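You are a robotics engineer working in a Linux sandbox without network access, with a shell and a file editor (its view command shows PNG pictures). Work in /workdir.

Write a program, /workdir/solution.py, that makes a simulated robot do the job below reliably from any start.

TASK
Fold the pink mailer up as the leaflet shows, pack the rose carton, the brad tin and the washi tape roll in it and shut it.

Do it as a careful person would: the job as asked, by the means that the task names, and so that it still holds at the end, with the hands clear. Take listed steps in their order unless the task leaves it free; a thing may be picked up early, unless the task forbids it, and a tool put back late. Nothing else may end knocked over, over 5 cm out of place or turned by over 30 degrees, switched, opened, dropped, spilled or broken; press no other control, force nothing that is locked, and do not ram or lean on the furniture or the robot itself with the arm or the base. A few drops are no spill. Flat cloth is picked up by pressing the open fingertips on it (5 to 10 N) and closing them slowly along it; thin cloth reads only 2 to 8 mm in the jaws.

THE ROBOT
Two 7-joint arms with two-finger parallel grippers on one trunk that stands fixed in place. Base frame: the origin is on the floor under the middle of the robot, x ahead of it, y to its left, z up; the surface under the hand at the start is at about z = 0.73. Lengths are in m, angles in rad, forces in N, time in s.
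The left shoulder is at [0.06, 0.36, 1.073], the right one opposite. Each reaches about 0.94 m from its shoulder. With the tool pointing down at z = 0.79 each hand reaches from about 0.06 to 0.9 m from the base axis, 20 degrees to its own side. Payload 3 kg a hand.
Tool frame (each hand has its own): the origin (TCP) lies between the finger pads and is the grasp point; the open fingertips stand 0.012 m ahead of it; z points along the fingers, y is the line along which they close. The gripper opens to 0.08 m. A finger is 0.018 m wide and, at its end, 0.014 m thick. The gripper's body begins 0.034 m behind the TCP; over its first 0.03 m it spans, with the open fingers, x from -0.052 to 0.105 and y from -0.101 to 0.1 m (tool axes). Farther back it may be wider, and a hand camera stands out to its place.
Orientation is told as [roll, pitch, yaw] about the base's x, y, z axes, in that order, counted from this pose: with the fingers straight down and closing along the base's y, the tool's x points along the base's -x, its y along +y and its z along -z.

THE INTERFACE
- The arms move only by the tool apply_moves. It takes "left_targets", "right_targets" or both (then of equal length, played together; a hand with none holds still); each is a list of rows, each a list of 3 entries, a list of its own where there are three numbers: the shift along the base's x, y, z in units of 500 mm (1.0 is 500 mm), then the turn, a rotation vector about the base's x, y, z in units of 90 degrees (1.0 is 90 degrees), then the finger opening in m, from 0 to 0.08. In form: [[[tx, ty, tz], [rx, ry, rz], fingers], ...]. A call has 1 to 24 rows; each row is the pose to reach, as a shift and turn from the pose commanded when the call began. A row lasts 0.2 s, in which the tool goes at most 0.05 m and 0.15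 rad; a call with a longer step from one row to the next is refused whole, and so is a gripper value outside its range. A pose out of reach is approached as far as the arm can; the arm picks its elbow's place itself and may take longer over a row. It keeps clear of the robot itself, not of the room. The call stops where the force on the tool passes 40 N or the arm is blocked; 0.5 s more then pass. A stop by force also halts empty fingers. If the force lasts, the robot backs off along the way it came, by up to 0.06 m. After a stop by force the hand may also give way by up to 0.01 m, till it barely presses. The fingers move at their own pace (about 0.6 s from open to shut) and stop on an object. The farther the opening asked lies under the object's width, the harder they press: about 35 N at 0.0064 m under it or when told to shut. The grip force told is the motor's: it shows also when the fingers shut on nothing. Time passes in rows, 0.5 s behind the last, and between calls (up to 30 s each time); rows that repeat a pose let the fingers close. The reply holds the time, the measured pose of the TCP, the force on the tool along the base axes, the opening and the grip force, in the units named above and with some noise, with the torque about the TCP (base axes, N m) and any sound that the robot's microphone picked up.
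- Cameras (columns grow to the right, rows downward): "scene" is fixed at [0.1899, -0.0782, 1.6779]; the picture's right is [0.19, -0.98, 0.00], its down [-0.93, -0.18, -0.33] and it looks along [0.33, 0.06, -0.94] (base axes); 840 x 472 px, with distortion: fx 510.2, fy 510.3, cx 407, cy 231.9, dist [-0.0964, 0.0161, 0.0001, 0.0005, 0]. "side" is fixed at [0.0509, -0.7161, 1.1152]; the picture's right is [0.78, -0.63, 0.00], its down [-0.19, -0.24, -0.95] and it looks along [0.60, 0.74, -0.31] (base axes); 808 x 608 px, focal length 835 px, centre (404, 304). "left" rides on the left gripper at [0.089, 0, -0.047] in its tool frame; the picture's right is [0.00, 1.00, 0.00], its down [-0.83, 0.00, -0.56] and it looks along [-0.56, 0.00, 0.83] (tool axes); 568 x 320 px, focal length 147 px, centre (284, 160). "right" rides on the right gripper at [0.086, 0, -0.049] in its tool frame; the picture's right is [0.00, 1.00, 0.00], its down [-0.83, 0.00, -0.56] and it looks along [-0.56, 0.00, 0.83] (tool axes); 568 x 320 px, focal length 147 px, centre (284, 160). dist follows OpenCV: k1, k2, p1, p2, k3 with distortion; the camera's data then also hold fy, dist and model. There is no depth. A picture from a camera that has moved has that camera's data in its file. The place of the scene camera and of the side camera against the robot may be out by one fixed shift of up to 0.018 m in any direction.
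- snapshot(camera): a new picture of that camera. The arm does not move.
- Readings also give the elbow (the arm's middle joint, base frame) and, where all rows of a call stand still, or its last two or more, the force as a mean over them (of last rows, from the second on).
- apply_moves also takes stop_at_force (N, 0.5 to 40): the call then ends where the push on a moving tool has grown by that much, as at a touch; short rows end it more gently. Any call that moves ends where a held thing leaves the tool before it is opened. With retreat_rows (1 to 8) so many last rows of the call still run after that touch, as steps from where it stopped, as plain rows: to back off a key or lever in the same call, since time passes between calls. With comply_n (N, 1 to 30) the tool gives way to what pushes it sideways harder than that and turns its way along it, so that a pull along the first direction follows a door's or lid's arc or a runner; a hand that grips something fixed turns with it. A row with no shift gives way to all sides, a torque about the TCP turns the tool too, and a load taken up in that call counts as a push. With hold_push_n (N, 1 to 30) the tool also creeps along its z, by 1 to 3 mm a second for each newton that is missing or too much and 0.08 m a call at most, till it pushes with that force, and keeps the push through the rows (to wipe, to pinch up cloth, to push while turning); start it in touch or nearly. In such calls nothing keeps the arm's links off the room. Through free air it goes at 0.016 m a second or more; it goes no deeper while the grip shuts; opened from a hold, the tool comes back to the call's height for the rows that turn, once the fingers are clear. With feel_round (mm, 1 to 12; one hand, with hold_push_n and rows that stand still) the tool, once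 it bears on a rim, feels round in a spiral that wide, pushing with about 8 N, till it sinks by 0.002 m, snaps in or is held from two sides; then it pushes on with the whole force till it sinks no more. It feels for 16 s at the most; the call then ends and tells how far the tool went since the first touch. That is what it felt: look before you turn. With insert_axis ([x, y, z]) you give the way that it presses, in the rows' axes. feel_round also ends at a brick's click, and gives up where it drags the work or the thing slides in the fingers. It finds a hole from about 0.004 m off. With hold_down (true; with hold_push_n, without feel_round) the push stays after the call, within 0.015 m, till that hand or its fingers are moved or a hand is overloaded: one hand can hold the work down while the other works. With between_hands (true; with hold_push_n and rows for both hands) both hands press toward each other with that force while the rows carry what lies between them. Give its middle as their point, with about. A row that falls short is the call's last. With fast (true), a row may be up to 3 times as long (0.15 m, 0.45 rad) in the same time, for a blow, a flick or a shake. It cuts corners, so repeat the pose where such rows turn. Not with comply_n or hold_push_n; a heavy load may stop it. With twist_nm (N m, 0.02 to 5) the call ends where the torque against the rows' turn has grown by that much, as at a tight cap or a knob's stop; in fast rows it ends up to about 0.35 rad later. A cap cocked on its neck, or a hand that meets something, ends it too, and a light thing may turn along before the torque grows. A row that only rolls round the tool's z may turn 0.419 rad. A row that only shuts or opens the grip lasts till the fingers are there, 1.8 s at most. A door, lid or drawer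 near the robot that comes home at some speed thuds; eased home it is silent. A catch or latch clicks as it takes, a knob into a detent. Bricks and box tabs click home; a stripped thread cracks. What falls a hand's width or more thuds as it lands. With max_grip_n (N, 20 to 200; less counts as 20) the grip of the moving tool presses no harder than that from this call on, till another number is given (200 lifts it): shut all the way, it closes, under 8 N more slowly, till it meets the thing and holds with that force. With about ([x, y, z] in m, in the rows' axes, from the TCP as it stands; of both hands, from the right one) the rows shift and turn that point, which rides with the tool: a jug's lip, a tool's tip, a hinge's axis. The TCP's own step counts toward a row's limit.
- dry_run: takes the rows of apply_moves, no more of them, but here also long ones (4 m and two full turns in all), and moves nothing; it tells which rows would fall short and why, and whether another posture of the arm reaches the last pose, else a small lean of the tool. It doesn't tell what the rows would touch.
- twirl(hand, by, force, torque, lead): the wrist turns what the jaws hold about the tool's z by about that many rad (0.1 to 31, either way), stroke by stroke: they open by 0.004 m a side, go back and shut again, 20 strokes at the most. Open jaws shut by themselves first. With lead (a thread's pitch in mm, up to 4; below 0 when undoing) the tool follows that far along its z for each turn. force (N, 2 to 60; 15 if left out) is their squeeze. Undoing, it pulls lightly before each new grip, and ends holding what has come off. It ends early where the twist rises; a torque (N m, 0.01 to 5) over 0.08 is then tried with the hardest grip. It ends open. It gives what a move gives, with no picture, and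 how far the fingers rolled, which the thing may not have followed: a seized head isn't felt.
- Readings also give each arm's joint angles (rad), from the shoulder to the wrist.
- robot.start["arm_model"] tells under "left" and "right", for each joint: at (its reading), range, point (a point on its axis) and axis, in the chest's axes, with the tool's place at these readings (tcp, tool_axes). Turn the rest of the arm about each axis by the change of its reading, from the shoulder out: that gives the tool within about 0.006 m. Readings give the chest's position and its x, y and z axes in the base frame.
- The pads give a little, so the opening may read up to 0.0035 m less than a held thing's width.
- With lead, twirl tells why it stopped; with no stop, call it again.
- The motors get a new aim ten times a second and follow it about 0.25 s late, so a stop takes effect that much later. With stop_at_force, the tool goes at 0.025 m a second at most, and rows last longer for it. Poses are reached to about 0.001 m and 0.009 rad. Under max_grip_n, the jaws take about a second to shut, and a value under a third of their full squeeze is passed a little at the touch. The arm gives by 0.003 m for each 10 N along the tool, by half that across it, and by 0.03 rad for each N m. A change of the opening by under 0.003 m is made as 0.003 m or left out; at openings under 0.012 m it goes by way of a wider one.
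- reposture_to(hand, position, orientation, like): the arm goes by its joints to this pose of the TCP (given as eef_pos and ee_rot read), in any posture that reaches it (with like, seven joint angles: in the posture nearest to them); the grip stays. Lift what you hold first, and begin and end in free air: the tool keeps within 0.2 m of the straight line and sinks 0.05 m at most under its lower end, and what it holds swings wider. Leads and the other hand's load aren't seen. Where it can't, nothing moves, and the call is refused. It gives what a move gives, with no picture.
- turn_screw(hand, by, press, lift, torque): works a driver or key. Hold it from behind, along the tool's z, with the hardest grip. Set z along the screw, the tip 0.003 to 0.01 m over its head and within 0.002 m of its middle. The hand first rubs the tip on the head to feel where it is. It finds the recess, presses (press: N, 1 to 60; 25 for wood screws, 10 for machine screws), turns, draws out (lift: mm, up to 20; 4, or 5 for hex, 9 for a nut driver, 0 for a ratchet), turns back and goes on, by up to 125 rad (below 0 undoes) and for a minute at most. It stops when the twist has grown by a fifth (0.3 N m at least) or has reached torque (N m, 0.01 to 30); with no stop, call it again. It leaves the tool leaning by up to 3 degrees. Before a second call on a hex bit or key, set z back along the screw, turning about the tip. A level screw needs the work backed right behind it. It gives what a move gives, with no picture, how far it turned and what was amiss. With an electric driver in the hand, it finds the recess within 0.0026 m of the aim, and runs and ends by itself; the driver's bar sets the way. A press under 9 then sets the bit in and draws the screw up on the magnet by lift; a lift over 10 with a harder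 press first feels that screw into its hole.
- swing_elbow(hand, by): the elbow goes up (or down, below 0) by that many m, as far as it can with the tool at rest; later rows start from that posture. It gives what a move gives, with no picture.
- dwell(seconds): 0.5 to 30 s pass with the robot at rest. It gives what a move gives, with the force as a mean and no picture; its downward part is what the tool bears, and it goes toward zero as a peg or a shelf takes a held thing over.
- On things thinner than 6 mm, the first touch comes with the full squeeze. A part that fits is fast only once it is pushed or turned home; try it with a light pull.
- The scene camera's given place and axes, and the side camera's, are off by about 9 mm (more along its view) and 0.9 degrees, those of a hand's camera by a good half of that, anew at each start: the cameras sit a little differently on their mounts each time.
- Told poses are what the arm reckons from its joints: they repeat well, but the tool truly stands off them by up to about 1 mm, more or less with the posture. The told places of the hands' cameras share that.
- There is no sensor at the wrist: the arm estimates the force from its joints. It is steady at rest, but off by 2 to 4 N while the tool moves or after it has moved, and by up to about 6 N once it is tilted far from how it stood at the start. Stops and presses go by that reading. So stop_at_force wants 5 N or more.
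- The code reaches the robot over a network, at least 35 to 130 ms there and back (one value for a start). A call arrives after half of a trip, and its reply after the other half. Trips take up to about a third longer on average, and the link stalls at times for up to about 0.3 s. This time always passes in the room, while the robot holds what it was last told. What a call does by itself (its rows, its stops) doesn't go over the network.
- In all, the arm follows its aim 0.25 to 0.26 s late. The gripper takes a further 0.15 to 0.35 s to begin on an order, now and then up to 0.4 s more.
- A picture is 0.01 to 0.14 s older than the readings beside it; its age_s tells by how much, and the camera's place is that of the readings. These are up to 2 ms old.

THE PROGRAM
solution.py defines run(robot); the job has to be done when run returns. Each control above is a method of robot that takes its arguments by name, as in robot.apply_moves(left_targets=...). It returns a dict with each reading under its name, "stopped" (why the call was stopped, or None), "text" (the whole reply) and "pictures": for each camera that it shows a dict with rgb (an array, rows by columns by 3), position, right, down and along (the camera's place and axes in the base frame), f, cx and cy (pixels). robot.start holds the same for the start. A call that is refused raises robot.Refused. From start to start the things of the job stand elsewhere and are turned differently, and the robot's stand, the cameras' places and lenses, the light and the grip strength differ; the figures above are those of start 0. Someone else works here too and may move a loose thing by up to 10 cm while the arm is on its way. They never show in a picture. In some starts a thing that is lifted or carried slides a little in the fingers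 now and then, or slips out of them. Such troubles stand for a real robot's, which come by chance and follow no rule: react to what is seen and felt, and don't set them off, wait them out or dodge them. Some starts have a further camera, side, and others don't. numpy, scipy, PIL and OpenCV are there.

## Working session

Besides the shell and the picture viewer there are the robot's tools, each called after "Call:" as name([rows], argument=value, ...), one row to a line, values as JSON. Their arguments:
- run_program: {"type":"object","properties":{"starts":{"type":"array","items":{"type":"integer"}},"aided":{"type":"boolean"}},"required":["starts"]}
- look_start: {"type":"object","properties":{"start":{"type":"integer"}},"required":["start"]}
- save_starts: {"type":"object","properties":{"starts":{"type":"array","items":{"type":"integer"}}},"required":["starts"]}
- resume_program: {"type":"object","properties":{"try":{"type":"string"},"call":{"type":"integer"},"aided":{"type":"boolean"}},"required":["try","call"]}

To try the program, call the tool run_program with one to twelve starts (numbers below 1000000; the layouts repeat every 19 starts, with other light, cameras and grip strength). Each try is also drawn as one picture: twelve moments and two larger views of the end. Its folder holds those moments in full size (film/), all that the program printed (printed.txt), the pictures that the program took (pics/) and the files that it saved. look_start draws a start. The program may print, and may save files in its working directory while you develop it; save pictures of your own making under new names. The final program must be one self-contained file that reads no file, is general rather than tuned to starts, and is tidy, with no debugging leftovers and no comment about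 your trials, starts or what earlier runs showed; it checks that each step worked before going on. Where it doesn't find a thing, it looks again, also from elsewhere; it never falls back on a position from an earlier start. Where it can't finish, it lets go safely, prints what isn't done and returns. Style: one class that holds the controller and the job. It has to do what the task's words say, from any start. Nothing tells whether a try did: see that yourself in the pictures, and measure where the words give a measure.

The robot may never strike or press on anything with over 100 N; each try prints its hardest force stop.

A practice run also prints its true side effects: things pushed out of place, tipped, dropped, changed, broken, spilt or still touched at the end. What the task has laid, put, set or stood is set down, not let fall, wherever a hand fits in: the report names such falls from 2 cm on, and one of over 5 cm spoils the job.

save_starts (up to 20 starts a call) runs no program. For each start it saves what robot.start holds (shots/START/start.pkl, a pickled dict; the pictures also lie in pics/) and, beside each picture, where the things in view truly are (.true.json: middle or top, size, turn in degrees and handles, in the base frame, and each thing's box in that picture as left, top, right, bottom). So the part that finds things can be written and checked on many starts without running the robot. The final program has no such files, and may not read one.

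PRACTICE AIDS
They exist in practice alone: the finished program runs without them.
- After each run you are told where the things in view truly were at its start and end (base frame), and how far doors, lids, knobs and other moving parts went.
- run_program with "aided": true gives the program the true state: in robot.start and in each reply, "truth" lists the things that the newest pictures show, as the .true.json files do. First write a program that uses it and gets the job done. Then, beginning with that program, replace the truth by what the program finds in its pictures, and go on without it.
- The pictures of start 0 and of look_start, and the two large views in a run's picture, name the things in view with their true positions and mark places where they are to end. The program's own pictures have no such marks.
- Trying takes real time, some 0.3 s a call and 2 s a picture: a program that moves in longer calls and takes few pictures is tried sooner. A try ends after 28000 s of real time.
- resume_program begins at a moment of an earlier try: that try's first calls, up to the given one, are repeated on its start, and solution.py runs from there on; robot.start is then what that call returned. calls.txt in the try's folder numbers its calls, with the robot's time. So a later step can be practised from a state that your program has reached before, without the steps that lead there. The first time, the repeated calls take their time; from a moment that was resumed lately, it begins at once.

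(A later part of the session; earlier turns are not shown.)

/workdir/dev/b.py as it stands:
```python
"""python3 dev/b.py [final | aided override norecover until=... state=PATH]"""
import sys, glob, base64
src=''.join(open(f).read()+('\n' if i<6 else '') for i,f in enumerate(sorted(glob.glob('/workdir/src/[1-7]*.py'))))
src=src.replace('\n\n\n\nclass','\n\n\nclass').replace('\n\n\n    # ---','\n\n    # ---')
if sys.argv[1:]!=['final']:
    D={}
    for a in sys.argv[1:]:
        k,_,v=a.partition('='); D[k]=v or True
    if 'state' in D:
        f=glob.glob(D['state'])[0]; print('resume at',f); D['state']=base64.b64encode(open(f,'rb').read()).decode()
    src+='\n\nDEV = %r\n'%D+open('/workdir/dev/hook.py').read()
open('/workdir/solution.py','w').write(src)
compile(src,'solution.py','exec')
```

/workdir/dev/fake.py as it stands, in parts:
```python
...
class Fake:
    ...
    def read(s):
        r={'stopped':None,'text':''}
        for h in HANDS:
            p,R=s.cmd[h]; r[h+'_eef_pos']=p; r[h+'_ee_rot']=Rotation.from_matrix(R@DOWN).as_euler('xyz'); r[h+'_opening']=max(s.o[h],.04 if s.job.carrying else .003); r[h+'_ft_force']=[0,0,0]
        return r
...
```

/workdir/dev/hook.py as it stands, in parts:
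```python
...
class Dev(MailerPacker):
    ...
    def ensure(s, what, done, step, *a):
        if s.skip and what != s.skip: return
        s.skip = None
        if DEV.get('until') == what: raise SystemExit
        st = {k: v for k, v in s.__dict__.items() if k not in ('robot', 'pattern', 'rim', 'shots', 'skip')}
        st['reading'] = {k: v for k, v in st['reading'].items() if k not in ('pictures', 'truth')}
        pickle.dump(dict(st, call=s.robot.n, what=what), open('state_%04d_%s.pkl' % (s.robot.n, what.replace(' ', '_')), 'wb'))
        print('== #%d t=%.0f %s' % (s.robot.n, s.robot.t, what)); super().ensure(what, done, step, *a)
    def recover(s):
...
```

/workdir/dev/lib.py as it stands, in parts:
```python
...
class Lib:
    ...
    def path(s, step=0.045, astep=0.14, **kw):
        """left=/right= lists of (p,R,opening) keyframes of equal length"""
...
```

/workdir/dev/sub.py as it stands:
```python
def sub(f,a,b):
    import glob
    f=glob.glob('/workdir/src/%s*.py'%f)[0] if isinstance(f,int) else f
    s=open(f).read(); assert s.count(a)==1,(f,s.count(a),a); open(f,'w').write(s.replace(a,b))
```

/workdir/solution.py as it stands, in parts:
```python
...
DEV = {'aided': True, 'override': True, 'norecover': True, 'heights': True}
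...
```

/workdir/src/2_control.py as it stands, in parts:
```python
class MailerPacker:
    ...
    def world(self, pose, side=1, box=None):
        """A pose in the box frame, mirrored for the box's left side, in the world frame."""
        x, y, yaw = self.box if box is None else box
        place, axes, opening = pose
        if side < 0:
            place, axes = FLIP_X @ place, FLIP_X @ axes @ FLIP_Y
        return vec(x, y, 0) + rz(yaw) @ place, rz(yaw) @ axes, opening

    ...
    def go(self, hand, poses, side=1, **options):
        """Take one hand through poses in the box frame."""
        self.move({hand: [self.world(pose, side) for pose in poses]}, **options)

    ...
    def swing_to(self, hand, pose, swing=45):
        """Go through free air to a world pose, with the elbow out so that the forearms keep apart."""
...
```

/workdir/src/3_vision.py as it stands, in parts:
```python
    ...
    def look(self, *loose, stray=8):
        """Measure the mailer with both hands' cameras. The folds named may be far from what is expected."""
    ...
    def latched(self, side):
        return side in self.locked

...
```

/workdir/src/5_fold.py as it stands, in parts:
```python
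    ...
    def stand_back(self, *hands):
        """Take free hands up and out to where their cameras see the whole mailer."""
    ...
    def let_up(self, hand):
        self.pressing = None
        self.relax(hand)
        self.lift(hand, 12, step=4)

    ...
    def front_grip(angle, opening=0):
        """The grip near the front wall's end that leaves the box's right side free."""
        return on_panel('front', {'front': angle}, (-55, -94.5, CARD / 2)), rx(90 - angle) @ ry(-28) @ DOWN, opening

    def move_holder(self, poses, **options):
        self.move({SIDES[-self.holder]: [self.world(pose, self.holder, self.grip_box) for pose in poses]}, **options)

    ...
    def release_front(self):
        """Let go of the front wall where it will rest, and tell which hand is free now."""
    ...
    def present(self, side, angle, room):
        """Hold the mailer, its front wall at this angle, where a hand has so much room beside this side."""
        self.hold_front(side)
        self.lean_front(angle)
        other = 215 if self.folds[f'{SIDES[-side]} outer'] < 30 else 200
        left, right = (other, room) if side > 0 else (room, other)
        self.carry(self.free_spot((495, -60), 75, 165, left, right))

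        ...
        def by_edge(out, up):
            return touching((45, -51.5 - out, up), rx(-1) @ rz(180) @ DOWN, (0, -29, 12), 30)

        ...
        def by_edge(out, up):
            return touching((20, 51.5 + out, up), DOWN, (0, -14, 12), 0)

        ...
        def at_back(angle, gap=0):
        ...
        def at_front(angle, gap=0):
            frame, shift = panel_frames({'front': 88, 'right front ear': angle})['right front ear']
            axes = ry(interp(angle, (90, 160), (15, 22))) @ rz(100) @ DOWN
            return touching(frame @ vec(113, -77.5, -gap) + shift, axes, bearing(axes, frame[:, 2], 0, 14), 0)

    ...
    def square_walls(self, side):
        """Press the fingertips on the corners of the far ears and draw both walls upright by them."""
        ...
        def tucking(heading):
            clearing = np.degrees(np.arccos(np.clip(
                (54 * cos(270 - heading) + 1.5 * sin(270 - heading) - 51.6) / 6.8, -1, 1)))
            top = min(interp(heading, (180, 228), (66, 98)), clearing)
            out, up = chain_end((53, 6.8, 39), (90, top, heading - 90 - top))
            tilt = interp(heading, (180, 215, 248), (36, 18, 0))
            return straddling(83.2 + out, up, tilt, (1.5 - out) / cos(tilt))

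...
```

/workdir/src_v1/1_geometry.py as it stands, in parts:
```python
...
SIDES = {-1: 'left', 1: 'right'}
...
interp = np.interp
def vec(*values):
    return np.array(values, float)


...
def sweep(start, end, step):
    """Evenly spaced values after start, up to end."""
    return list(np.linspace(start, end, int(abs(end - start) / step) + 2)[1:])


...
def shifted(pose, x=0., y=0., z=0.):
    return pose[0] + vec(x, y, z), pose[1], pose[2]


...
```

```bash
cd /workdir && sed -n 878,890p solution.py | cut -c1-170; ls runs/057_start5/pics | grep png | tr '\n' ' '; tail -30 runs/057_start5/calls.txt | tr '\n' ';'
```

```text
        self.swing_to('right', self.world(by_edge(205, 170)))
        self.swing_to('left', self.world(shifted(hold, y=-30, z=130)))
        self.look()
        self.pin_down('left', hold, 19)
        if on_panel('tuck', self.folds, (0, 250, 0))[2] < 9:
            low = self.feel_table({'right': self.world(by_edge(205, 0))})['right'] + .3
            self.go('right', [by_edge(205, low), by_edge(196.5, low)], step=2)
            self.go('right', [by_edge(*chain_end(LID_CHAIN, (a, 1.15 * a, .35 * a), 0, 0, interp(a, (10, 22), (2, 5))))
                              for a in sweep(0, 12, 1) + sweep(12, 22, 2)])
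            self.go('right', [by_edge(190, 140), by_edge(215, 150)], step=20)
            self.folds['lid'] = 8
            watch_lid()
            if on_panel('tuck', self.folds, (0, 250, 0))[2] < 9:
081_scene.png 087_left.png 088_right.png 089_scene.png 100_scene.png 101_left.png 102_right.png 104_scene.png 105_left.png 106_right.png 108_scene.png 109_left.png 110_right.png 62 99.4 s apply_moves;63 99.5 s snapshot;64 99.6 s snapshot;65 99.8 s snapshot;66 102.7 s reposture_to;67 104.2 s apply_moves;68 105.9 s reposture_to;69 106.7 s apply_moves;70 106.8 s snapshot;71 106.9 s snapshot;72 107.1 s snapshot;73 111.0 s apply_moves;74 111.8 s apply_moves;75 112.6 s apply_moves;76 113.4 s apply_moves;77 114.2 s apply_moves;78 115.0 s apply_moves;79 118.8 s apply_moves;80 120.8 s apply_moves;81 120.8 s snapshot;82 121.1 s snapshot;83 121.2 s snapshot;84 125.6 s apply_moves;85 125.7 s snapshot;86 125.8 s snapshot;87 126.0 s snapshot;88 127.0 s apply_moves;89 127.0 s snapshot;90 127.2 s snapshot;91 127.3 s snapshot;
```

View /workdir/runs/057_start5/film.png

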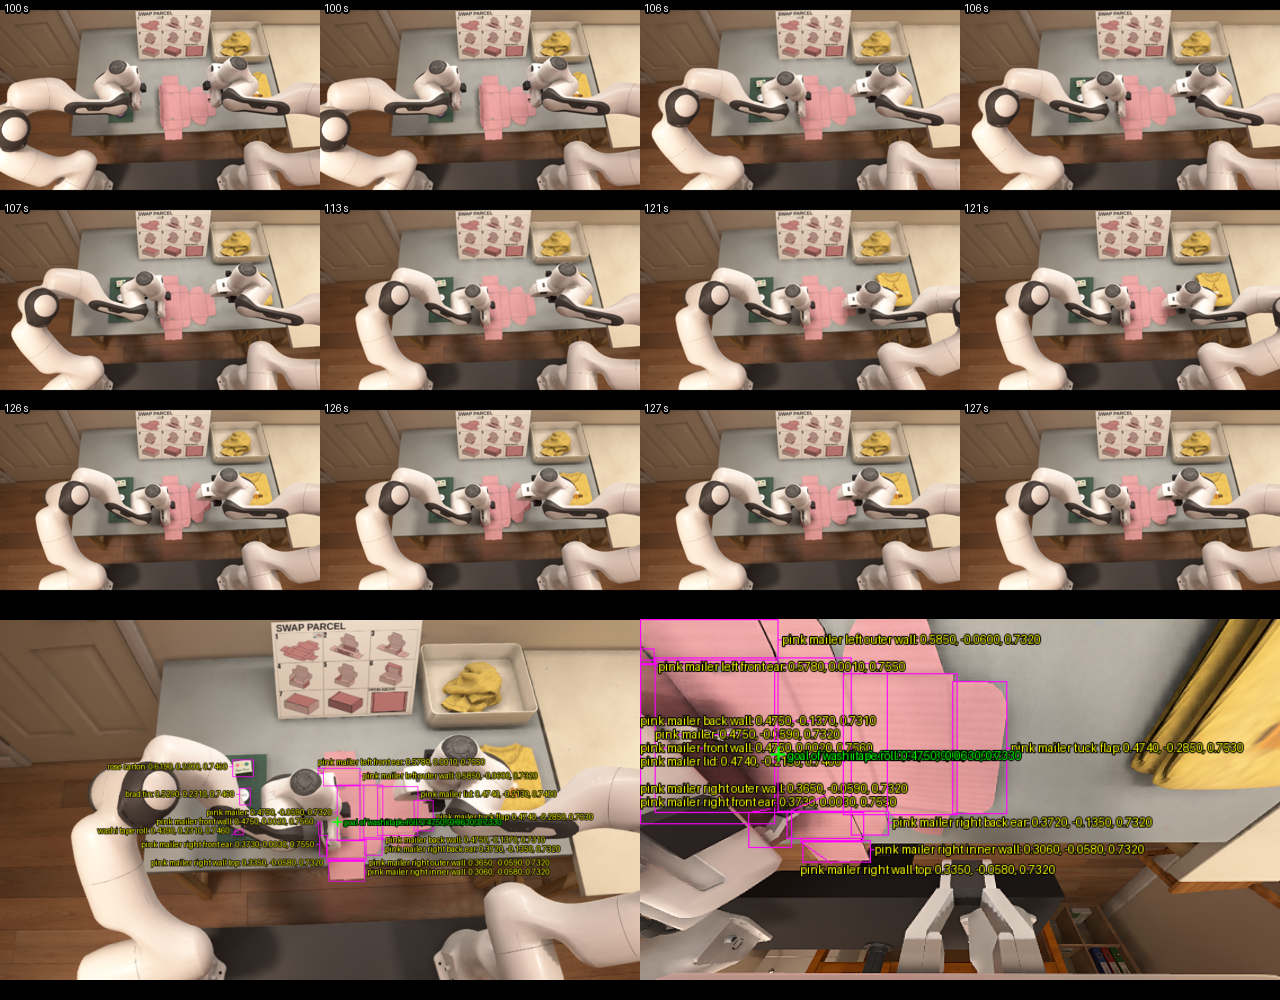

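```bash
cd /workdir && python3 - <<'E'
import sys; sys.path.insert(0,'dev')
from sub import sub
sub(5,"""                              for a in sweep(0, 12, 1) + sweep(12, 22, 2)])
            self.go('right', [by_edge(190, 140), by_edge(215, 150)], step=20)
""","""                              for a in sweep(0, 12, 1) + sweep(12, 22, 2) + sweep(22, 5, 3)])
            self.go('right', [by_edge(215, 35), by_edge(215, 150)], step=20)
""")
E
python3 dev/b.py aided override norecover peek=raise_back,fold_ears state='runs/055*/state_0065*' until='fold the left ears in'
```

```text
resume at runs/055_start5/state_0065_raise_the_back_wall.pkl
```

Call:
resume_program(try="055_start5", call=65, aided=true)

```text
start 5: the program ran to its end; ended at 250 s after 152 calls; force stops 0; side effects: swap box front is still touched; picture: runs/058_start5/film.png
truly, at the start (base frame, m): pink mailer middle [0.463, -0.127, 0.731], turned -36.0 degrees; rose carton middle [0.619, 0.23, 0.746], turned -84.0 degrees; pink mailer inside top [0.465, -0.124, 0.733], turned -36.0 degrees; brad tin middle [0.529, 0.231, 0.746], turned -90.0 degrees; washi tape roll middle [0.439, 0.231, 0.746], turned -90.0 degrees; small project board middle [0.529, 0.231, 0.733], turned -90.0 degrees; pink mailer right wall top middle [0.576, -0.209, 0.731], turned to -0.0 degrees (shut 90.0, open 0.0); pink mailer right outer wall middle [0.552, -0.192, 0.731], turned to -0.0 degrees (shut 90.0, open 0.0); pink mailer right inner wall middle [0.599, -0.227, 0.731], turned to -0.0 degrees (shut 90.0, open 0.0); pink mailer right back ear middle [0.591, -0.125, 0.731], turned to 0.0 degrees (shut 90.0, open 0.0); pink mailer right front ear middle [0.5, -0.249, 0.731], turned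 to -0.0 degrees (shut 90.0, open 0.0); pink mailer front wall middle [0.417, -0.19, 0.731], turned to 0.0 degrees (shut 90.0, open 0.0); pink mailer back wall middle [0.509, -0.064, 0.731], turned to -0.0 degrees (shut 90.0, open 0.0); pink mailer tuck flap middle [0.597, 0.056, 0.731], turned to -0.0 degrees (shut 90.0, open 0.0); pink mailer right lid wing middle [0.628, -0.055, 0.731], turned to 0.0 degrees (shut 90.0, open 0.0); pink mailer lid middle [0.554, -0.002, 0.731], turned to -0.0 degrees (shut 90.0, open 0.0)
truly, at the end (base frame, m): pink mailer middle [0.496, -0.061, 0.732], turned -90.0 degrees; rose carton middle [0.619, 0.23, 0.746], turned -84.0 degrees; pink mailer inside top [0.5, -0.061, 0.733], turned -90.0 degrees; brad tin middle [0.529, 0.231, 0.746], turned -90.0 degrees; washi tape roll middle [0.439, 0.231, 0.746], turned -90.0 degrees; pink mailer left front ear middle [0.443, 0.041, 0.757], turned to -0.9 degrees (shut 90.0, open 0.0); pink mailer front wall middle [0.443, -0.061, 0.758], turned to 87.5 degrees (shut 90.0, open 0.0); pink mailer left outer wall middle [0.496, 0.049, 0.732], turned to 0.4 degrees (shut 90.0, open 0.0); pink mailer left wall top middle [0.496, 0.079, 0.732], turned to 0.2 degrees (shut 90.0, open 0.0); pink mailer back wall middle [0.552, -0.061, 0.758], turned to 79.5 degrees (shut 90.0, open 0.0); pink mailer left back ear middle [0.559, 0.04, 0.755], turned to -18.6 degrees (shut 90.0, open 0.0); pink mailer left inner wall middle [0.496, 0.108, 0.732], turned to 0.0 degrees (shut 90.0, open 0.0); pink mailer right front ear middle [0.466, -0.142, 0.758], turned to 87.2 degrees (shut 90.0, open 0.0); pink mailer left lid wing middle [0.585, 0.03, 0.826], turned to -0.9 degrees (shut 90.0, open 0.0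); pink mailer right lid wing middle [0.585, -0.152, 0.826], turned to 0.1 degrees (shut 90.0, open 0.0); pink mailer lid middle [0.585, -0.061, 0.825], turned to -23.0 degrees (shut 90.0, open 0.0)
truly, parts that move: pink mailer right wall top turns from 90 (shut) to 0 (open) degrees: -0 at the start, -0 to -0 on the way, 0 at the end; pink mailer right outer wall turns from 90 (shut) to 0 (open) degrees: -0 at the start, -0 to 0.2 on the way, 0.2 at the end; pink mailer right inner wall turns from 90 (shut) to 0 (open) degrees: -0 at the start, -0 to -0 on the way, -0 at the end; pink mailer right back ear turns from 90 (shut) to 0 (open) degrees: 0 at the start, -18.6 to 39.3 on the way, 23.7 at the end; pink mailer right front ear turns from 90 (shut) to 0 (open) degrees: -0 at the start, -1 to 168.3 on the way, 87.2 at the end; pink mailer front wall turns from 90 (shut) to 0 (open) degrees: 0 at the start, 0 to 89.4 on the way, 87.5 at the end; pink mailer back wall turns from 90 (shut) to 0 (open) degrees: -0 at the start, -0 to 151.7 on the way, 79.5 at the end; pink mailer tuck flap turns from 90 (shut) to 0 (open) degrees: -0 at the start, -0 to 4.4 on the way, 1.4 at the end
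.  3. 19.] [ 2. -1.  2.]
   peek raise_back:896 #114 [1.  1.2 0.6] 0 fro 68 bac 32 lid 18 [-2.  2. 19.] [1. 0. 0.]
  #118 t=153 watch_lid 0.2s q=0.83  [ 475.  -61. -180.]  moved [1.  1.2 0.6] err [-1.1 -1.3 -1. ] | bac 32 lid 18 | fro 68-5
   peek raise_back:903 #124 [1.1 1.3 1. ] 0 fro 68 bac 32 lid 18 [-1.  3. 19.] [ 2.  0. -1.]
   peek raise_back:905 #130 [2.1 1.3 1. ] 0 fro 68 bac 137 lid -48 LBear -4 RBear -4 [ 0.  3. 17.] [-7. -6. 20.]
   peek raise_back:908 #135 [1.1 0.3 2. ] 1 fro 68 bac 140 lid -53 LBear -9 [ 2. -2. -1.] [-0.  0. 10.]
   peek raise_back:909 #139 [2.1 0.3 2. ] 3 fro 67 bac 148 lid -35 LBear -25 Lout 3 [ 1. -0. -1.] [ 2.  2. 25.]
   #140 force [ 1. 27.] [raise_back:910]
   peek raise_back:910 #143 [ 2.1 -1.7 -1. ] 1 fro 67 bac 152 lid -21 LBear -37 Lwin 7 Lout 2 [ 1.  0. -1.] [ 2.  8. 25.]
   peek raise_back:911 #147 [-0.9 -3.7  2. ] 1 fro 67 bac 97 lid -21 LBear -19 [-1. -0. -1.] [ 1.  2. -0.]
   peek raise_back:912 #151 [ 0.1 -2.7  3. ] 0 fro 67 lid -21 LBear -19 [-0. -0. -1.] [ 1. -0. -2.]
  #160 t=192 raise_back 0.2s q=0.84  [ 474.  -65. -178.]  moved [ 0.1 -2.7  3. ] err [-1.1 -0.3 -0.4] | bac 85 lid -21 | LBear -19+19 RBear -19+19
     OVERRIDE
== #160 t=192 fold the right ears in
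  #165 t=198 hold_front 0.1s q=0.79  [ 474.  -65. -178.]  moved [1.1 0.3 0.4] err [ 0.4  1.  -0.3] | fro 67 | 
  #172 t=207 carry 0.1s q=0.79  [496. -61. -90.]  moved [ 1. -1.  0.] err [ 0.5  0.9 -0.4] |  | 
   peek fold_ears:941 #178 [-2.5  5.1  2.4] 0 fro 89 bac 80 RBear -10 [-5. 12.  3.] [  4. -10.   8.]
   peek fold_ears:942 #182 [5.5 6.1 4.4] 0 fro 87 bac 90 RBear 39 [ 2.  3. -0.] [-3. -3.  4.]
   peek fold_ears:943 #186 [-0.5 -0.9  0.4] 0 fro 88 bac 84 RBear 24 [ 1.  1. -1.] [1. 1. 0.]
   peek fold_ears:944 #190 [-0.5 -0.9  0.4] 0 fro 88 bac 84 lid -23 RBear 24 [ 0.  1. -2.] [-0.  1.  1.]
   peek fold_ears:945 #194 [-0.5 -0.9  0.4] 0 fro 87 bac 84 lid -23 RBear 24 [ 0.  1. -1.] [-1.  2.  1.]
   peek fold_ears:946 #198 [-0.5 -0.9  0.4] 0 fro 87 bac 83 RBear 24 [ 0.  1. -1.] [-0.  1.  0.]
   peek fold_ears:947 #202 [-0.5 -0.9  0.4] 0 fro 88 bac 82 LBear -19 RBear 24 [ 0.  1. -1.] [ 0.  1. -0.]
   peek fold_ears:948 #207 [-1.5 -0.9  0.4] 0 fro 88 bac 80 LBear -19 RFear 167 RBear 24 [-0.  0. -2.] [ 1. -0.  1.]
   peek fold_ears:949 #211 [-0.5 -0.9  0.4] 0 fro 87 bac 80 LBear -19 RFear 87 RBear 24 [-0.  1. -1.] [2. 1. 0.]
  #217 t=250 fold_ears 0.2s q=0.73  [496. -61. -90.]  moved [-0.5 -0.9  0.4] err [ 0.   1.3 -0.2] | RFear 87 | lid -23-5
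dev end
```

```bash
cd /workdir
python3 - <<'E'
import sys; sys.path.insert(0,'dev')
from sub import sub
sub(5,"""        self.swing_to(hand, self.world(shifted(at_back(0, 14), x=50, z=100), side), 40)
        self.go(hand, [shifted(at_back(0, 14), x=50, z=21), at_back(0, 14), at_back(0)], side, step=15)
        self.go(hand, [at_back(angle) for angle in sweep(0, 45, 5)], side)
""","""        behind = at_back(-20, 12)
        self.swing_to(hand, self.world(shifted(behind, x=50, z=100), side), 40)
        self.go(hand, [shifted(behind, x=50, z=21), behind, at_back(-20)], side, step=15)
        self.go(hand, [at_back(angle) for angle in sweep(-20, 45, 5)], side)
""")
sub(5,"wall = interp(angle, (0, 20, 90, 160), (self.folds['back'], 88, 88, 84))","wall = interp(angle, (-20, 20, 90, 160), (self.folds['back'], 87, 85, 76))")
sub(5,"""        self.go(hand, [at_front(angle) for angle in sweep(0, 170, 5)], side)
        self.go(hand, [at_front(angle) for angle in sweep(170, 75, 8)], side)
""","""        self.go(hand, [at_front(angle) for angle in sweep(0, 170, 5) + sweep(170, 75, 8)], side)
""")
sub(5,"'back': 89})","'back': 76})")
sub(5,"self.look(f'{hand} front ear', f'{hand} back ear')","self.look(f'{hand} front ear', f'{hand} back ear', 'back')")
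sub(5,"""        hand, first = SIDES[side], not self.latched(-side)
        self.present(side, 75 if first else 88,""","""        hand = SIDES[side]
        self.present(side, 88,""")
sub(5,"""        if first:
            self.folds.update({f'{hand} outer': 93, f'{hand} top': 67, f'{hand} inner': 20,
                               f'{hand} front ear': 106, f'{hand} back ear': 106})
            self.release_front()
            self.square_walls(side)
""","")
sub(5,"""        if first:
            self.let_up(SIDES[-side])
            self.stand_back(SIDES[-side])
        else:
            self.move_holder([self.front_grip(self.grip_angle)])
""","""        self.move_holder([self.front_grip(self.grip_angle)])
""")
sub(5,"self.go(hand, [tucking(heading) for heading in sweep(180, 248, 4) + sweep(248, 270, 2) + [270] * 2], side)",
"""self.go(hand, [tucking(heading) for heading in sweep(180, 220, 4)], side)
        self.go(hand, [tucking(heading) for heading in sweep(220, 248, 4)], side)
        self.go(hand, [tucking(heading) for heading in sweep(248, 270, 2) + [270] * 2], side)""")
E
python3 dev/b.py aided override norecover peek=fold_ears state='runs/058*/state_0160*' until='raise the left wall'
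```

```text
resume at runs/058_start5/state_0160_fold_the_right_ears_in.pkl
```

Call:
resume_program(try="058_start5", call=160, aided=true)

```text
start 5: the program ran to its end; ended at 312 s after 110 calls; force stops 0; side effects: swap box front is still touched; picture: runs/059_start5/film.png
truly, at the start (base frame, m): pink mailer middle [0.463, -0.127, 0.731], turned -36.0 degrees; rose carton middle [0.619, 0.23, 0.746], turned -84.0 degrees; pink mailer inside top [0.465, -0.124, 0.733], turned -36.0 degrees; brad tin middle [0.529, 0.231, 0.746], turned -90.0 degrees; washi tape roll middle [0.439, 0.231, 0.746], turned -90.0 degrees; small project board middle [0.529, 0.231, 0.733], turned -90.0 degrees; pink mailer right wall top middle [0.576, -0.209, 0.731], turned to -0.0 degrees (shut 90.0, open 0.0); pink mailer right outer wall middle [0.552, -0.192, 0.731], turned to -0.0 degrees (shut 90.0, open 0.0); pink mailer right inner wall middle [0.599, -0.227, 0.731], turned to -0.0 degrees (shut 90.0, open 0.0); pink mailer right back ear middle [0.591, -0.125, 0.731], turned to 0.0 degrees (shut 90.0, open 0.0); pink mailer right front ear middle [0.5, -0.249, 0.731], turned to -0.0 degrees (shut 90.0, open 0.0); pink mailer front wall middle [0.417, -0.19, 0.731], turned to 0.0 degrees (shut 90.0, open 0.0); pink mailer back wall middle [0.509, -0.064, 0.731], turned to -0.0 degrees (shut 90.0, open 0.0); pink mailer tuck flap middle [0.597, 0.056, 0.731], turned to -0.0 degrees (shut 90.0, open 0.0); pink mailer right lid wing middle [0.628, -0.055, 0.731], turned to 0.0 degrees (shut 90.0, open 0.0); pink mailer lid middle [0.554, -0.002, 0.731], turned to -0.0 degrees (shut 90.0, open 0.0)
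truly, at the end (base frame, m): pink mailer middle [0.495, -0.132, 0.732], turned -90.0 degrees; rose carton middle [0.619, 0.23, 0.746], turned -84.0 degrees; pink mailer inside top [0.499, -0.132, 0.733], turned -90.0 degrees; brad tin middle [0.529, 0.231, 0.746], turned -90.0 degrees; washi tape roll middle [0.439, 0.231, 0.746], turned -90.0 degrees; pink mailer right front ear middle [0.465, -0.214, 0.758], turned to 82.5 degrees (shut 90.0, open 0.0); pink mailer front wall middle [0.443, -0.131, 0.758], turned to 87.4 degrees (shut 90.0, open 0.0); pink mailer right outer wall middle [0.495, -0.242, 0.732], turned to 0.2 degrees (shut 90.0, open 0.0); pink mailer right back ear middle [0.532, -0.213, 0.762], turned to 87.3 degrees (shut 90.0, open 0.0); pink mailer right wall top middle [0.495, -0.271, 0.732], turned to -0.0 degrees (shut 90.0, open 0.0); pink mailer back wall middle [0.554, -0.132, 0.757], turned to 74.8 degrees (shut 90.0, open 0.0); pink mailer right inner wall middle [0.495, -0.3, 0.732], turned to -0.0 degrees (shut 90.0, open 0.0); pink mailer left front ear middle [0.466, -0.049, 0.758], turned to 84.5 degrees (shut 90.0, open 0.0); pink mailer right lid wing middle [0.593, -0.223, 0.822], turned to 0.1 degrees (shut 90.0, open 0.0); pink mailer left back ear middle [0.533, -0.05, 0.762], turned to 86.2 degrees (shut 90.0, open 0.0); pink mailer lid middle [0.593, -0.132, 0.821], turned to -23.7 degrees (shut 90.0, open 0.0)
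truly, parts that move: pink mailer right wall top turns from 90 (shut) to 0 (open) degrees: -0 at the start, -0 to -0 on the way, -0 at the end; pink mailer right outer wall turns from 90 (shut) to 0 (open) degrees: -0 at the start, -0 to 0.2 on the way, 0.2 at the end; pink mailer right inner wall turns from 90 (shut) to 0 (open) degrees: -0 at the start, -0 to -0 on the way, -0 at the end; pink mailer right back ear turns from 90 (shut) to 0 (open) degrees: 0 at the start, -18.6 to 167.3 on the way, 87.3 at the end; pink mailer right front ear turns from 90 (shut) to 0 (open) degrees: -0 at the start, -1 to 115.5 on the way, 82.5 at the end; pink mailer front wall turns from 90 (shut) to 0 (open) degrees: 0 at the start, 0 to 87.9 on the way, 87.4 at the end; pink mailer back wall turns from 90 (shut) to 0 (open) degrees: -0 at the start, -0 to 151.7 on the way, 74.8 at the end; pink mailer tuck flap turns from 90 (shut) to 0 (open) degrees: -0 at the start, -0 to 4.4 on the way, 1.4 at the end
 fold the right ears in
  #165 t=198 hold_front 0.2s q=0.81  [ 474.  -65. -178.]  moved [1.1 0.3 0.4] err [-0.2  1.  -0.2] | fro 67 | 
  #172 t=207 carry 0.1s q=0.80  [495. -60. -90.]  moved [0. 0. 0.] err [-0.1  0.3 -0.2] |  | 
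   peek fold_ears:942 #178 [ 0.1 -0.3  0.2] 0 fro 88 bac 80 RBear -12 [-0.  0.  0.] [1. 2. 1.]
   peek fold_ears:943 #182 [ 0.1 -0.3  0.2] 0 fro 88 bac 88 RBear 43 [-1.  1. -2.] [ 1. -1. -0.]
   peek fold_ears:944 #186 [ 0.1 -0.3  0.2] 0 fro 88 bac 87 RBear 98 [-1.  1. -2.] [-0. -1.  1.]
   peek fold_ears:945 #190 [ 1.1 -0.3  0.2] 0 fro 87 bac 76 lid -23 RBear 140 [ 1.  1. -1.] [-1. -0.  1.]
   peek fold_ears:946 #194 [ 1.1 -0.3  0.2] 0 fro 88 bac 72 lid -23 RBear 167 [ 1.  0. -1.] [0. 2. 2.]
   peek fold_ears:947 #198 [ 0.1 -0.3  0.2] 0 fro 88 bac 72 RBear 87 [-0.  0. -1.] [-1.  1.  1.]
   peek fold_ears:948 #202 [ 0.1 -0.3  0.2] 0 fro 88 bac 73 LBear -19 RBear 87 [-1.  1. -1.] [-0.  1.  1.]
   peek fold_ears:949 #207 [ 0.1 -0.3  0.2] 0 fro 88 bac 74 LBear -19 RFear 83 RBear 87 [ 0.  1. -2.] [2. 1. 0.]
  #213 t=250 fold_ears 0.2s q=0.75  [495. -60. -90.]  moved [ 0.1 -0.3  0.2] err [-0.6 -0.  -0.1] | RFear 83 RBear 87 bac 74 | RBear 87-11
     OVERRIDE
== #213 t=250 fold the left ears in
  #222 t=262 hold_front 0.1s q=0.79  [495. -60. -90.]  moved [0.6 0.  0.1] err [0.2 1.3 0.1] | fro 68 | 
  #229 t=270 carry 0.1s q=0.79  [ 495. -132.  -90.]  moved [ 0. -2. -0.] err [-2.1  1.1 -0.9] |  | 
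   peek fold_ears:942 #235 [ 2.1 -1.1  0.9] 0 fro 88 LBear -11 RFear 82 RBear 87 [ 1. -0. -2.] [1. 1. 1.]
   peek fold_ears:943 #239 [ 2.1 -1.1  0.9] 0 fro 88 LBear 44 RFear 82 RBear 87 [-0.  2. -1.] [0. 0. 1.]
   peek fold_ears:944 #243 [ 2.1 -1.1  0.9] 0 fro 88 bac 87 LBear 98 RFear 82 RBear 87 [ 1.  0. -1.] [ 0. -1.  1.]
   peek fold_ears:945 #247 [ 3.1 -1.1 -0.1] 0 fro 87 bac 76 lid -24 LBear 138 RFear 82 RBear 87 [-1.  0. -0.] [2. 1. 1.]
   peek fold_ears:946 #251 [ 3.1 -1.1 -0.1] 0 fro 87 bac 74 lid -24 LBear 166 RFear 82 RBear 87 [-1.  2.  0.] [1. 1. 2.]
   peek fold_ears:947 #255 [ 2.1 -1.1  0.9] 0 fro 88 bac 74 LBear 86 RFear 82 RBear 87 [ 1. -1. -0.] [1. 1. 0.]
   peek fold_ears:948 #259 [ 2.1 -1.1  0.9] 0 fro 88 bac 74 LBear 86 RFear 82 RBear 87 [ 0.  0. -1.] [0. 0. 1.]
   peek fold_ears:949 #264 [ 2.1 -1.1  0.9] 0 fro 88 bac 75 LFear 84 LBear 86 RFear 82 RBear 87 [ 1. -1. -0.] [1. 0. 1.]
  #270 t=311 fold_ears 0.2s q=0.80  [ 495. -132.  -90.]  moved [ 2.1 -1.1  0.9] err [-1.7  1.5 -0.8] | LFear 84 LBear 86 bac 75 | LBear 86-5
dev end
```

```bash
cd /workdir && python3 - <<'E'
import sys; sys.path.insert(0,'dev')
from sub import sub
sub(5,"""        self.go(hand, [at_back(angle) for angle in sweep(-20, 45, 5)], side)
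        self.go(hand, [at_back(angle) for angle in sweep(45, 100, 5)], side)
        self.go(hand, [at_back(angle) for angle in sweep(100, 143, 5)], side)
        self.go(hand, [at_back(angle) for angle in sweep(143, 170, 5)], side)
        self.go(hand, [at_back(angle) for angle in sweep(170, 75, 8)], side)
""","""        self.go(hand, [at_back(angle) for angle in sweep(-20, 170, 6) + [170] * 3 + sweep(170, 75, 10)], side)
""")
sub(5,"sweep(0, 170, 5) + sweep(170, 75, 8)], side)","sweep(0, 171, 6) + [171] * 3 + sweep(171, 75, 10)], side)")
sub(5,"(self.folds['back'], 87, 85, 76))","(self.folds['back'], 87, 86, 84))")
sub(5,"self.present(side, 75, 285 if side < 0 else 345)","self.present(side, 88, 285 if side < 0 else 345)")
sub(5,"grip, pivot = self.front_grip(75), vec(-83.2, 0, 0)","grip, pivot = self.front_grip(88), vec(-83.2, 0, 0)")
E
python3 dev/b.py aided override norecover peek=roll_side_in trace=press_down,roll_side_in state='runs/059*/state_0270*' until='roll the left wall in'
```

```text
Traceback (most recent call last):
  File "/workdir/dev/b.py", line 10, in <module>
    f=glob.glob(D['state'])[0]; print('resume at',f); D['state']=base64.b64encode(open(f,'rb').read()).decode()
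      ~~~~~~~~~~~~~~~~~~~~~^^^
IndexError: list index out of range
```

```bash
cd /workdir && python3 - <<'E'
import pickle,glob,numpy as np
s=open('/workdir/dev/hook.py').read()
s=s.replace("        if DEV.get('until') == what: raise SystemExit\n","")
s=s.replace("        print('== #%d t=%.0f %s'","        if DEV.get('until') == what: raise SystemExit\n        print('== #%d t=%.0f %s'")
open('/workdir/dev/hook.py','w').write(s)
E
python3 dev/b.py aided override norecover peek=roll_side_in trace=press_down,roll_side_in state='runs/059*/state_0213*' until='roll the left wall in'
```

```text
resume at runs/059_start5/state_0213_fold_the_left_ears_in.pkl
```

Call:
resume_program(try="059_start5", call=213, aided=true)

```text
start 5: the program ran to its end; ended at 408 s after 125 calls; force stops 1, the hardest at 40 N; side effects: swap box front is still touched; swap box right side is still touched; swap box right inner is still touched; swap box left inner is still touched; swap box right roll is still touched; picture: runs/060_start5/film.png
truly, at the start (base frame, m): pink mailer middle [0.463, -0.127, 0.731], turned -36.0 degrees; rose carton middle [0.619, 0.23, 0.746], turned -84.0 degrees; pink mailer inside top [0.465, -0.124, 0.733], turned -36.0 degrees; brad tin middle [0.529, 0.231, 0.746], turned -90.0 degrees; washi tape roll middle [0.439, 0.231, 0.746], turned -90.0 degrees; small project board middle [0.529, 0.231, 0.733], turned -90.0 degrees; pink mailer right wall top middle [0.576, -0.209, 0.731], turned to -0.0 degrees (shut 90.0, open 0.0); pink mailer right outer wall middle [0.552, -0.192, 0.731], turned to -0.0 degrees (shut 90.0, open 0.0); pink mailer right inner wall middle [0.599, -0.227, 0.731], turned to -0.0 degrees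 (shut 90.0, open 0.0); pink mailer right back ear middle [0.591, -0.125, 0.731], turned to 0.0 degrees (shut 90.0, open 0.0); pink mailer right front ear middle [0.5, -0.249, 0.731], turned to -0.0 degrees (shut 90.0, open 0.0); pink mailer front wall middle [0.417, -0.19, 0.731], turned to 0.0 degrees (shut 90.0, open 0.0); pink mailer back wall middle [0.509, -0.064, 0.731], turned to -0.0 degrees (shut 90.0, open 0.0); pink mailer tuck flap middle [0.597, 0.056, 0.731], turned to -0.0 degrees (shut 90.0, open 0.0); pink mailer right lid wing middle [0.628, -0.055, 0.731], turned to 0.0 degrees (shut 90.0, open 0.0); pink mailer lid middle [0.554, -0.002, 0.731], turned to -0.0 degrees (shut 90.0, open 0.0)
truly, at the end (base frame, m): pink mailer middle [0.495, -0.062, 0.732], turned -92.0 degrees; rose carton middle [0.619, 0.23, 0.746], turned -84.0 degrees; brad tin middle [0.529, 0.231, 0.746], turned -90.0 degrees; washi tape roll middle [0.439, 0.231, 0.746], turned -90.0 degrees; pink mailer right outer wall middle [0.493, -0.146, 0.758], turned to 89.9 degrees (shut 90.0, open 0.0); pink mailer right inner wall middle [0.493, -0.139, 0.761], turned to 110.2 degrees (shut 90.0, open 0.0); pink mailer right front ear middle [0.462, -0.142, 0.758], turned to 89.5 degrees (shut 90.0, open 0.0); pink mailer right wall top middle [0.493, -0.142, 0.786], turned to 69.9 degrees (shut 90.0, open 0.0); pink mailer left front ear middle [0.467, 0.019, 0.758], turned to 87.1 degrees (shut 90.0, open 0.0); pink mailer right back ear middle [0.526, -0.143, 0.76], turned to 89.5 degrees (shut 90.0, open 0.0); pink mailer front wall middle [0.442, -0.061, 0.758], turned to 86.0 degrees (shut 90.0, open 0.0); pink mailer left outer wall middle [0.498, 0.041, 0.749], turned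 to 40.7 degrees (shut 90.0, open 0.0); pink mailer left wall top middle [0.499, 0.064, 0.769], turned to 1.3 degrees (shut 90.0, open 0.0); pink mailer left back ear middle [0.531, 0.019, 0.76], turned to 83.0 degrees (shut 90.0, open 0.0); pink mailer back wall middle [0.551, -0.064, 0.758], turned to 81.6 degrees (shut 90.0, open 0.0); pink mailer left inner wall middle [0.499, 0.085, 0.788], turned to 1.3 degrees (shut 90.0, open 0.0)
truly, parts that move: pink mailer right wall top turns from 90 (shut) to 0 (open) degrees: -0 at the start, -0 to 70.2 on the way, 69.9 at the end; pink mailer right outer wall turns from 90 (shut) to 0 (open) degrees: -0 at the start, -0 to 90.6 on the way, 89.9 at the end; pink mailer right inner wall turns from 90 (shut) to 0 (open) degrees: -0 at the start, -0 to 119.7 on the way, 110.2 at the end; pink mailer right back ear turns from 90 (shut) to 0 (open) degrees: 0 at the start, -18.6 to 167.3 on the way, 89.5 at the end; pink mailer right front ear turns from 90 (shut) to 0 (open) degrees: -0 at the start, -1 to 115.5 on the way, 89.5 at the end; pink mailer front wall turns from 90 (shut) to 0 (open) degrees: 0 at the start, 0 to 87.9 on the way, 86 at the end; pink mailer back wall turns from 90 (shut) to 0 (open) degrees: -0 at the start, -0 to 88.1 on the way, 81.6 at the end; pink mailer tuck flap turns from 90 (shut) to 0 (open) degrees: -0 at the start, -0 to 1.4 on the way, 1.4 at the end
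.6 g1 [1 2 3]
   peek roll_side_in:1020 #311 [0.7 2.1 0.1] 0 fro 86 bac 77 LFear 87 LBear 83 Lout 41 RFear 90 RBear 98 Rout 90 Rtop 70 Rinn 19 [ 1.  1. 10.] [1. 2. 3.]
   #312 roll_side_in:1022 l z43.9 o3.3 g31 [ 0  1 10] r z37.2 o39.1 g0 [1 2 2]
   peek roll_side_in:1022 #315 [0.7 2.1 0.1] 0 fro 86 bac 77 LFear 87 LBear 83 Lout 41 RFear 89 RBear 89 Rout 87 Rtop 69 Rinn 66 [-0.  1. 10.] [1. 2. 2.]
   #316 roll_side_in:1023 l z43.9 o3.3 g30 [ 0  1 10] r z30.3 o24.1 g1 [2 2 2]
   peek roll_side_in:1023 #319 [ 0.7  2.1 -0.9] 0 fro 86 bac 78 LFear 87 LBear 83 Lout 41 RFear 89 RBear 89 Rout 89 Rtop 62 Rinn 99 [-0.  1. 10.] [2. 2. 2.]
   #320 roll_side_in:1024 l z44.0 o3.3 g31 [ 0 -3  9] r z29.8 o10.0 g3 [2 5 0]
   peek roll_side_in:1024 #323 [ 0.7  1.1 -0.9] 0 fro 86 bac 79 LFear 87 LBear 83 Lout 41 RFear 90 RBear 90 Rout 90 Rtop 59 Rinn 120 [ 0. -3.  9.] [ 2.  5. -0.]
   #324 press_down:251 l z43.9 o3.3 g31 [ 0 -3  9] r z28.7 o9.7 g2 [0 5 2]
   #325 STOP stopped in row 1 (right hand): the held thing left the tool; the commanded pose is now the measured one [roll_side_in:1025 press_down:251]
   #325 press_down:251 l z44.3 o3.2 g31 [ 0 -1 -2] r z26.7 o9.7 g2 [0 2 3]
   #326 press_down:251 l z43.9 o3.3 g31 [-1 -2  8] r z26.4 o9.5 g1 [2 3 2]
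   #327 press_down:251 l z43.9 o3.3 g31 [-1 -2  7] r z24.9 o9.5 g2 [1 4 2]
   #328 press_down:251 l z43.9 o3.3 g31 [-1 -2  7] r z24.9 o9.5 g2 [-1  3  7]
   #329 press_down:251 l z43.9 o3.3 g32 [-1 -2  7] r z24.7 o9.5 g2 [ 0  2 12]
   #330 press_down:251 l z43.9 o3.3 g31 [ 0 -2  7] r z24.5 o9.5 g2 [-2  1 17]
   #331 roll_side_in:1028 l z43.9 o3.3 g32 [-1 -3  8] r z24.5 o9.2 g12 [-1  2 15]
   #332 press_down:251 l z43.9 o3.3 g31 [-1 -3  7] r z24.4 o9.2 g11 [-3  2 22]
   #333 roll_side_in:1028 l z43.9 o3.3 g31 [-1 -1  8] r z24.5 o13.4 g1 [0 1 0]
   #334 press_down:251 l z43.8 o3.3 g31 [ 0 -2  7] r z24.1 o13.2 g0 [-4  2 23]
   #335 STOP stopped in row 1 (right hand): the force on the tool passed its limit at 40 N (the readings are from after the stop); the commanded pose is now the me [fold_box:1250 roll_side_in:1028]
   #335 roll_side_in:1028 l z43.8 o3.2 g32 [ 0 -1  0] r z24.0 o9.2 g20 [0 2 0]
roll the right wall in: stopped in row 1 (right hand): the force on the tool passed its limit at 40 N (the readings are from after the stop); the commanded pose is now the measured one
   peek trouble #338 [ 0.7  1.1 -0.9] 0 fro 86 bac 82 LFear 87 LBear 83 Lout 41 RFear 90 RBear 90 Rout 90 Rtop 70 Rinn 110 [ 0. -1. -0.] [0. 2. 0.]
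dev end
```

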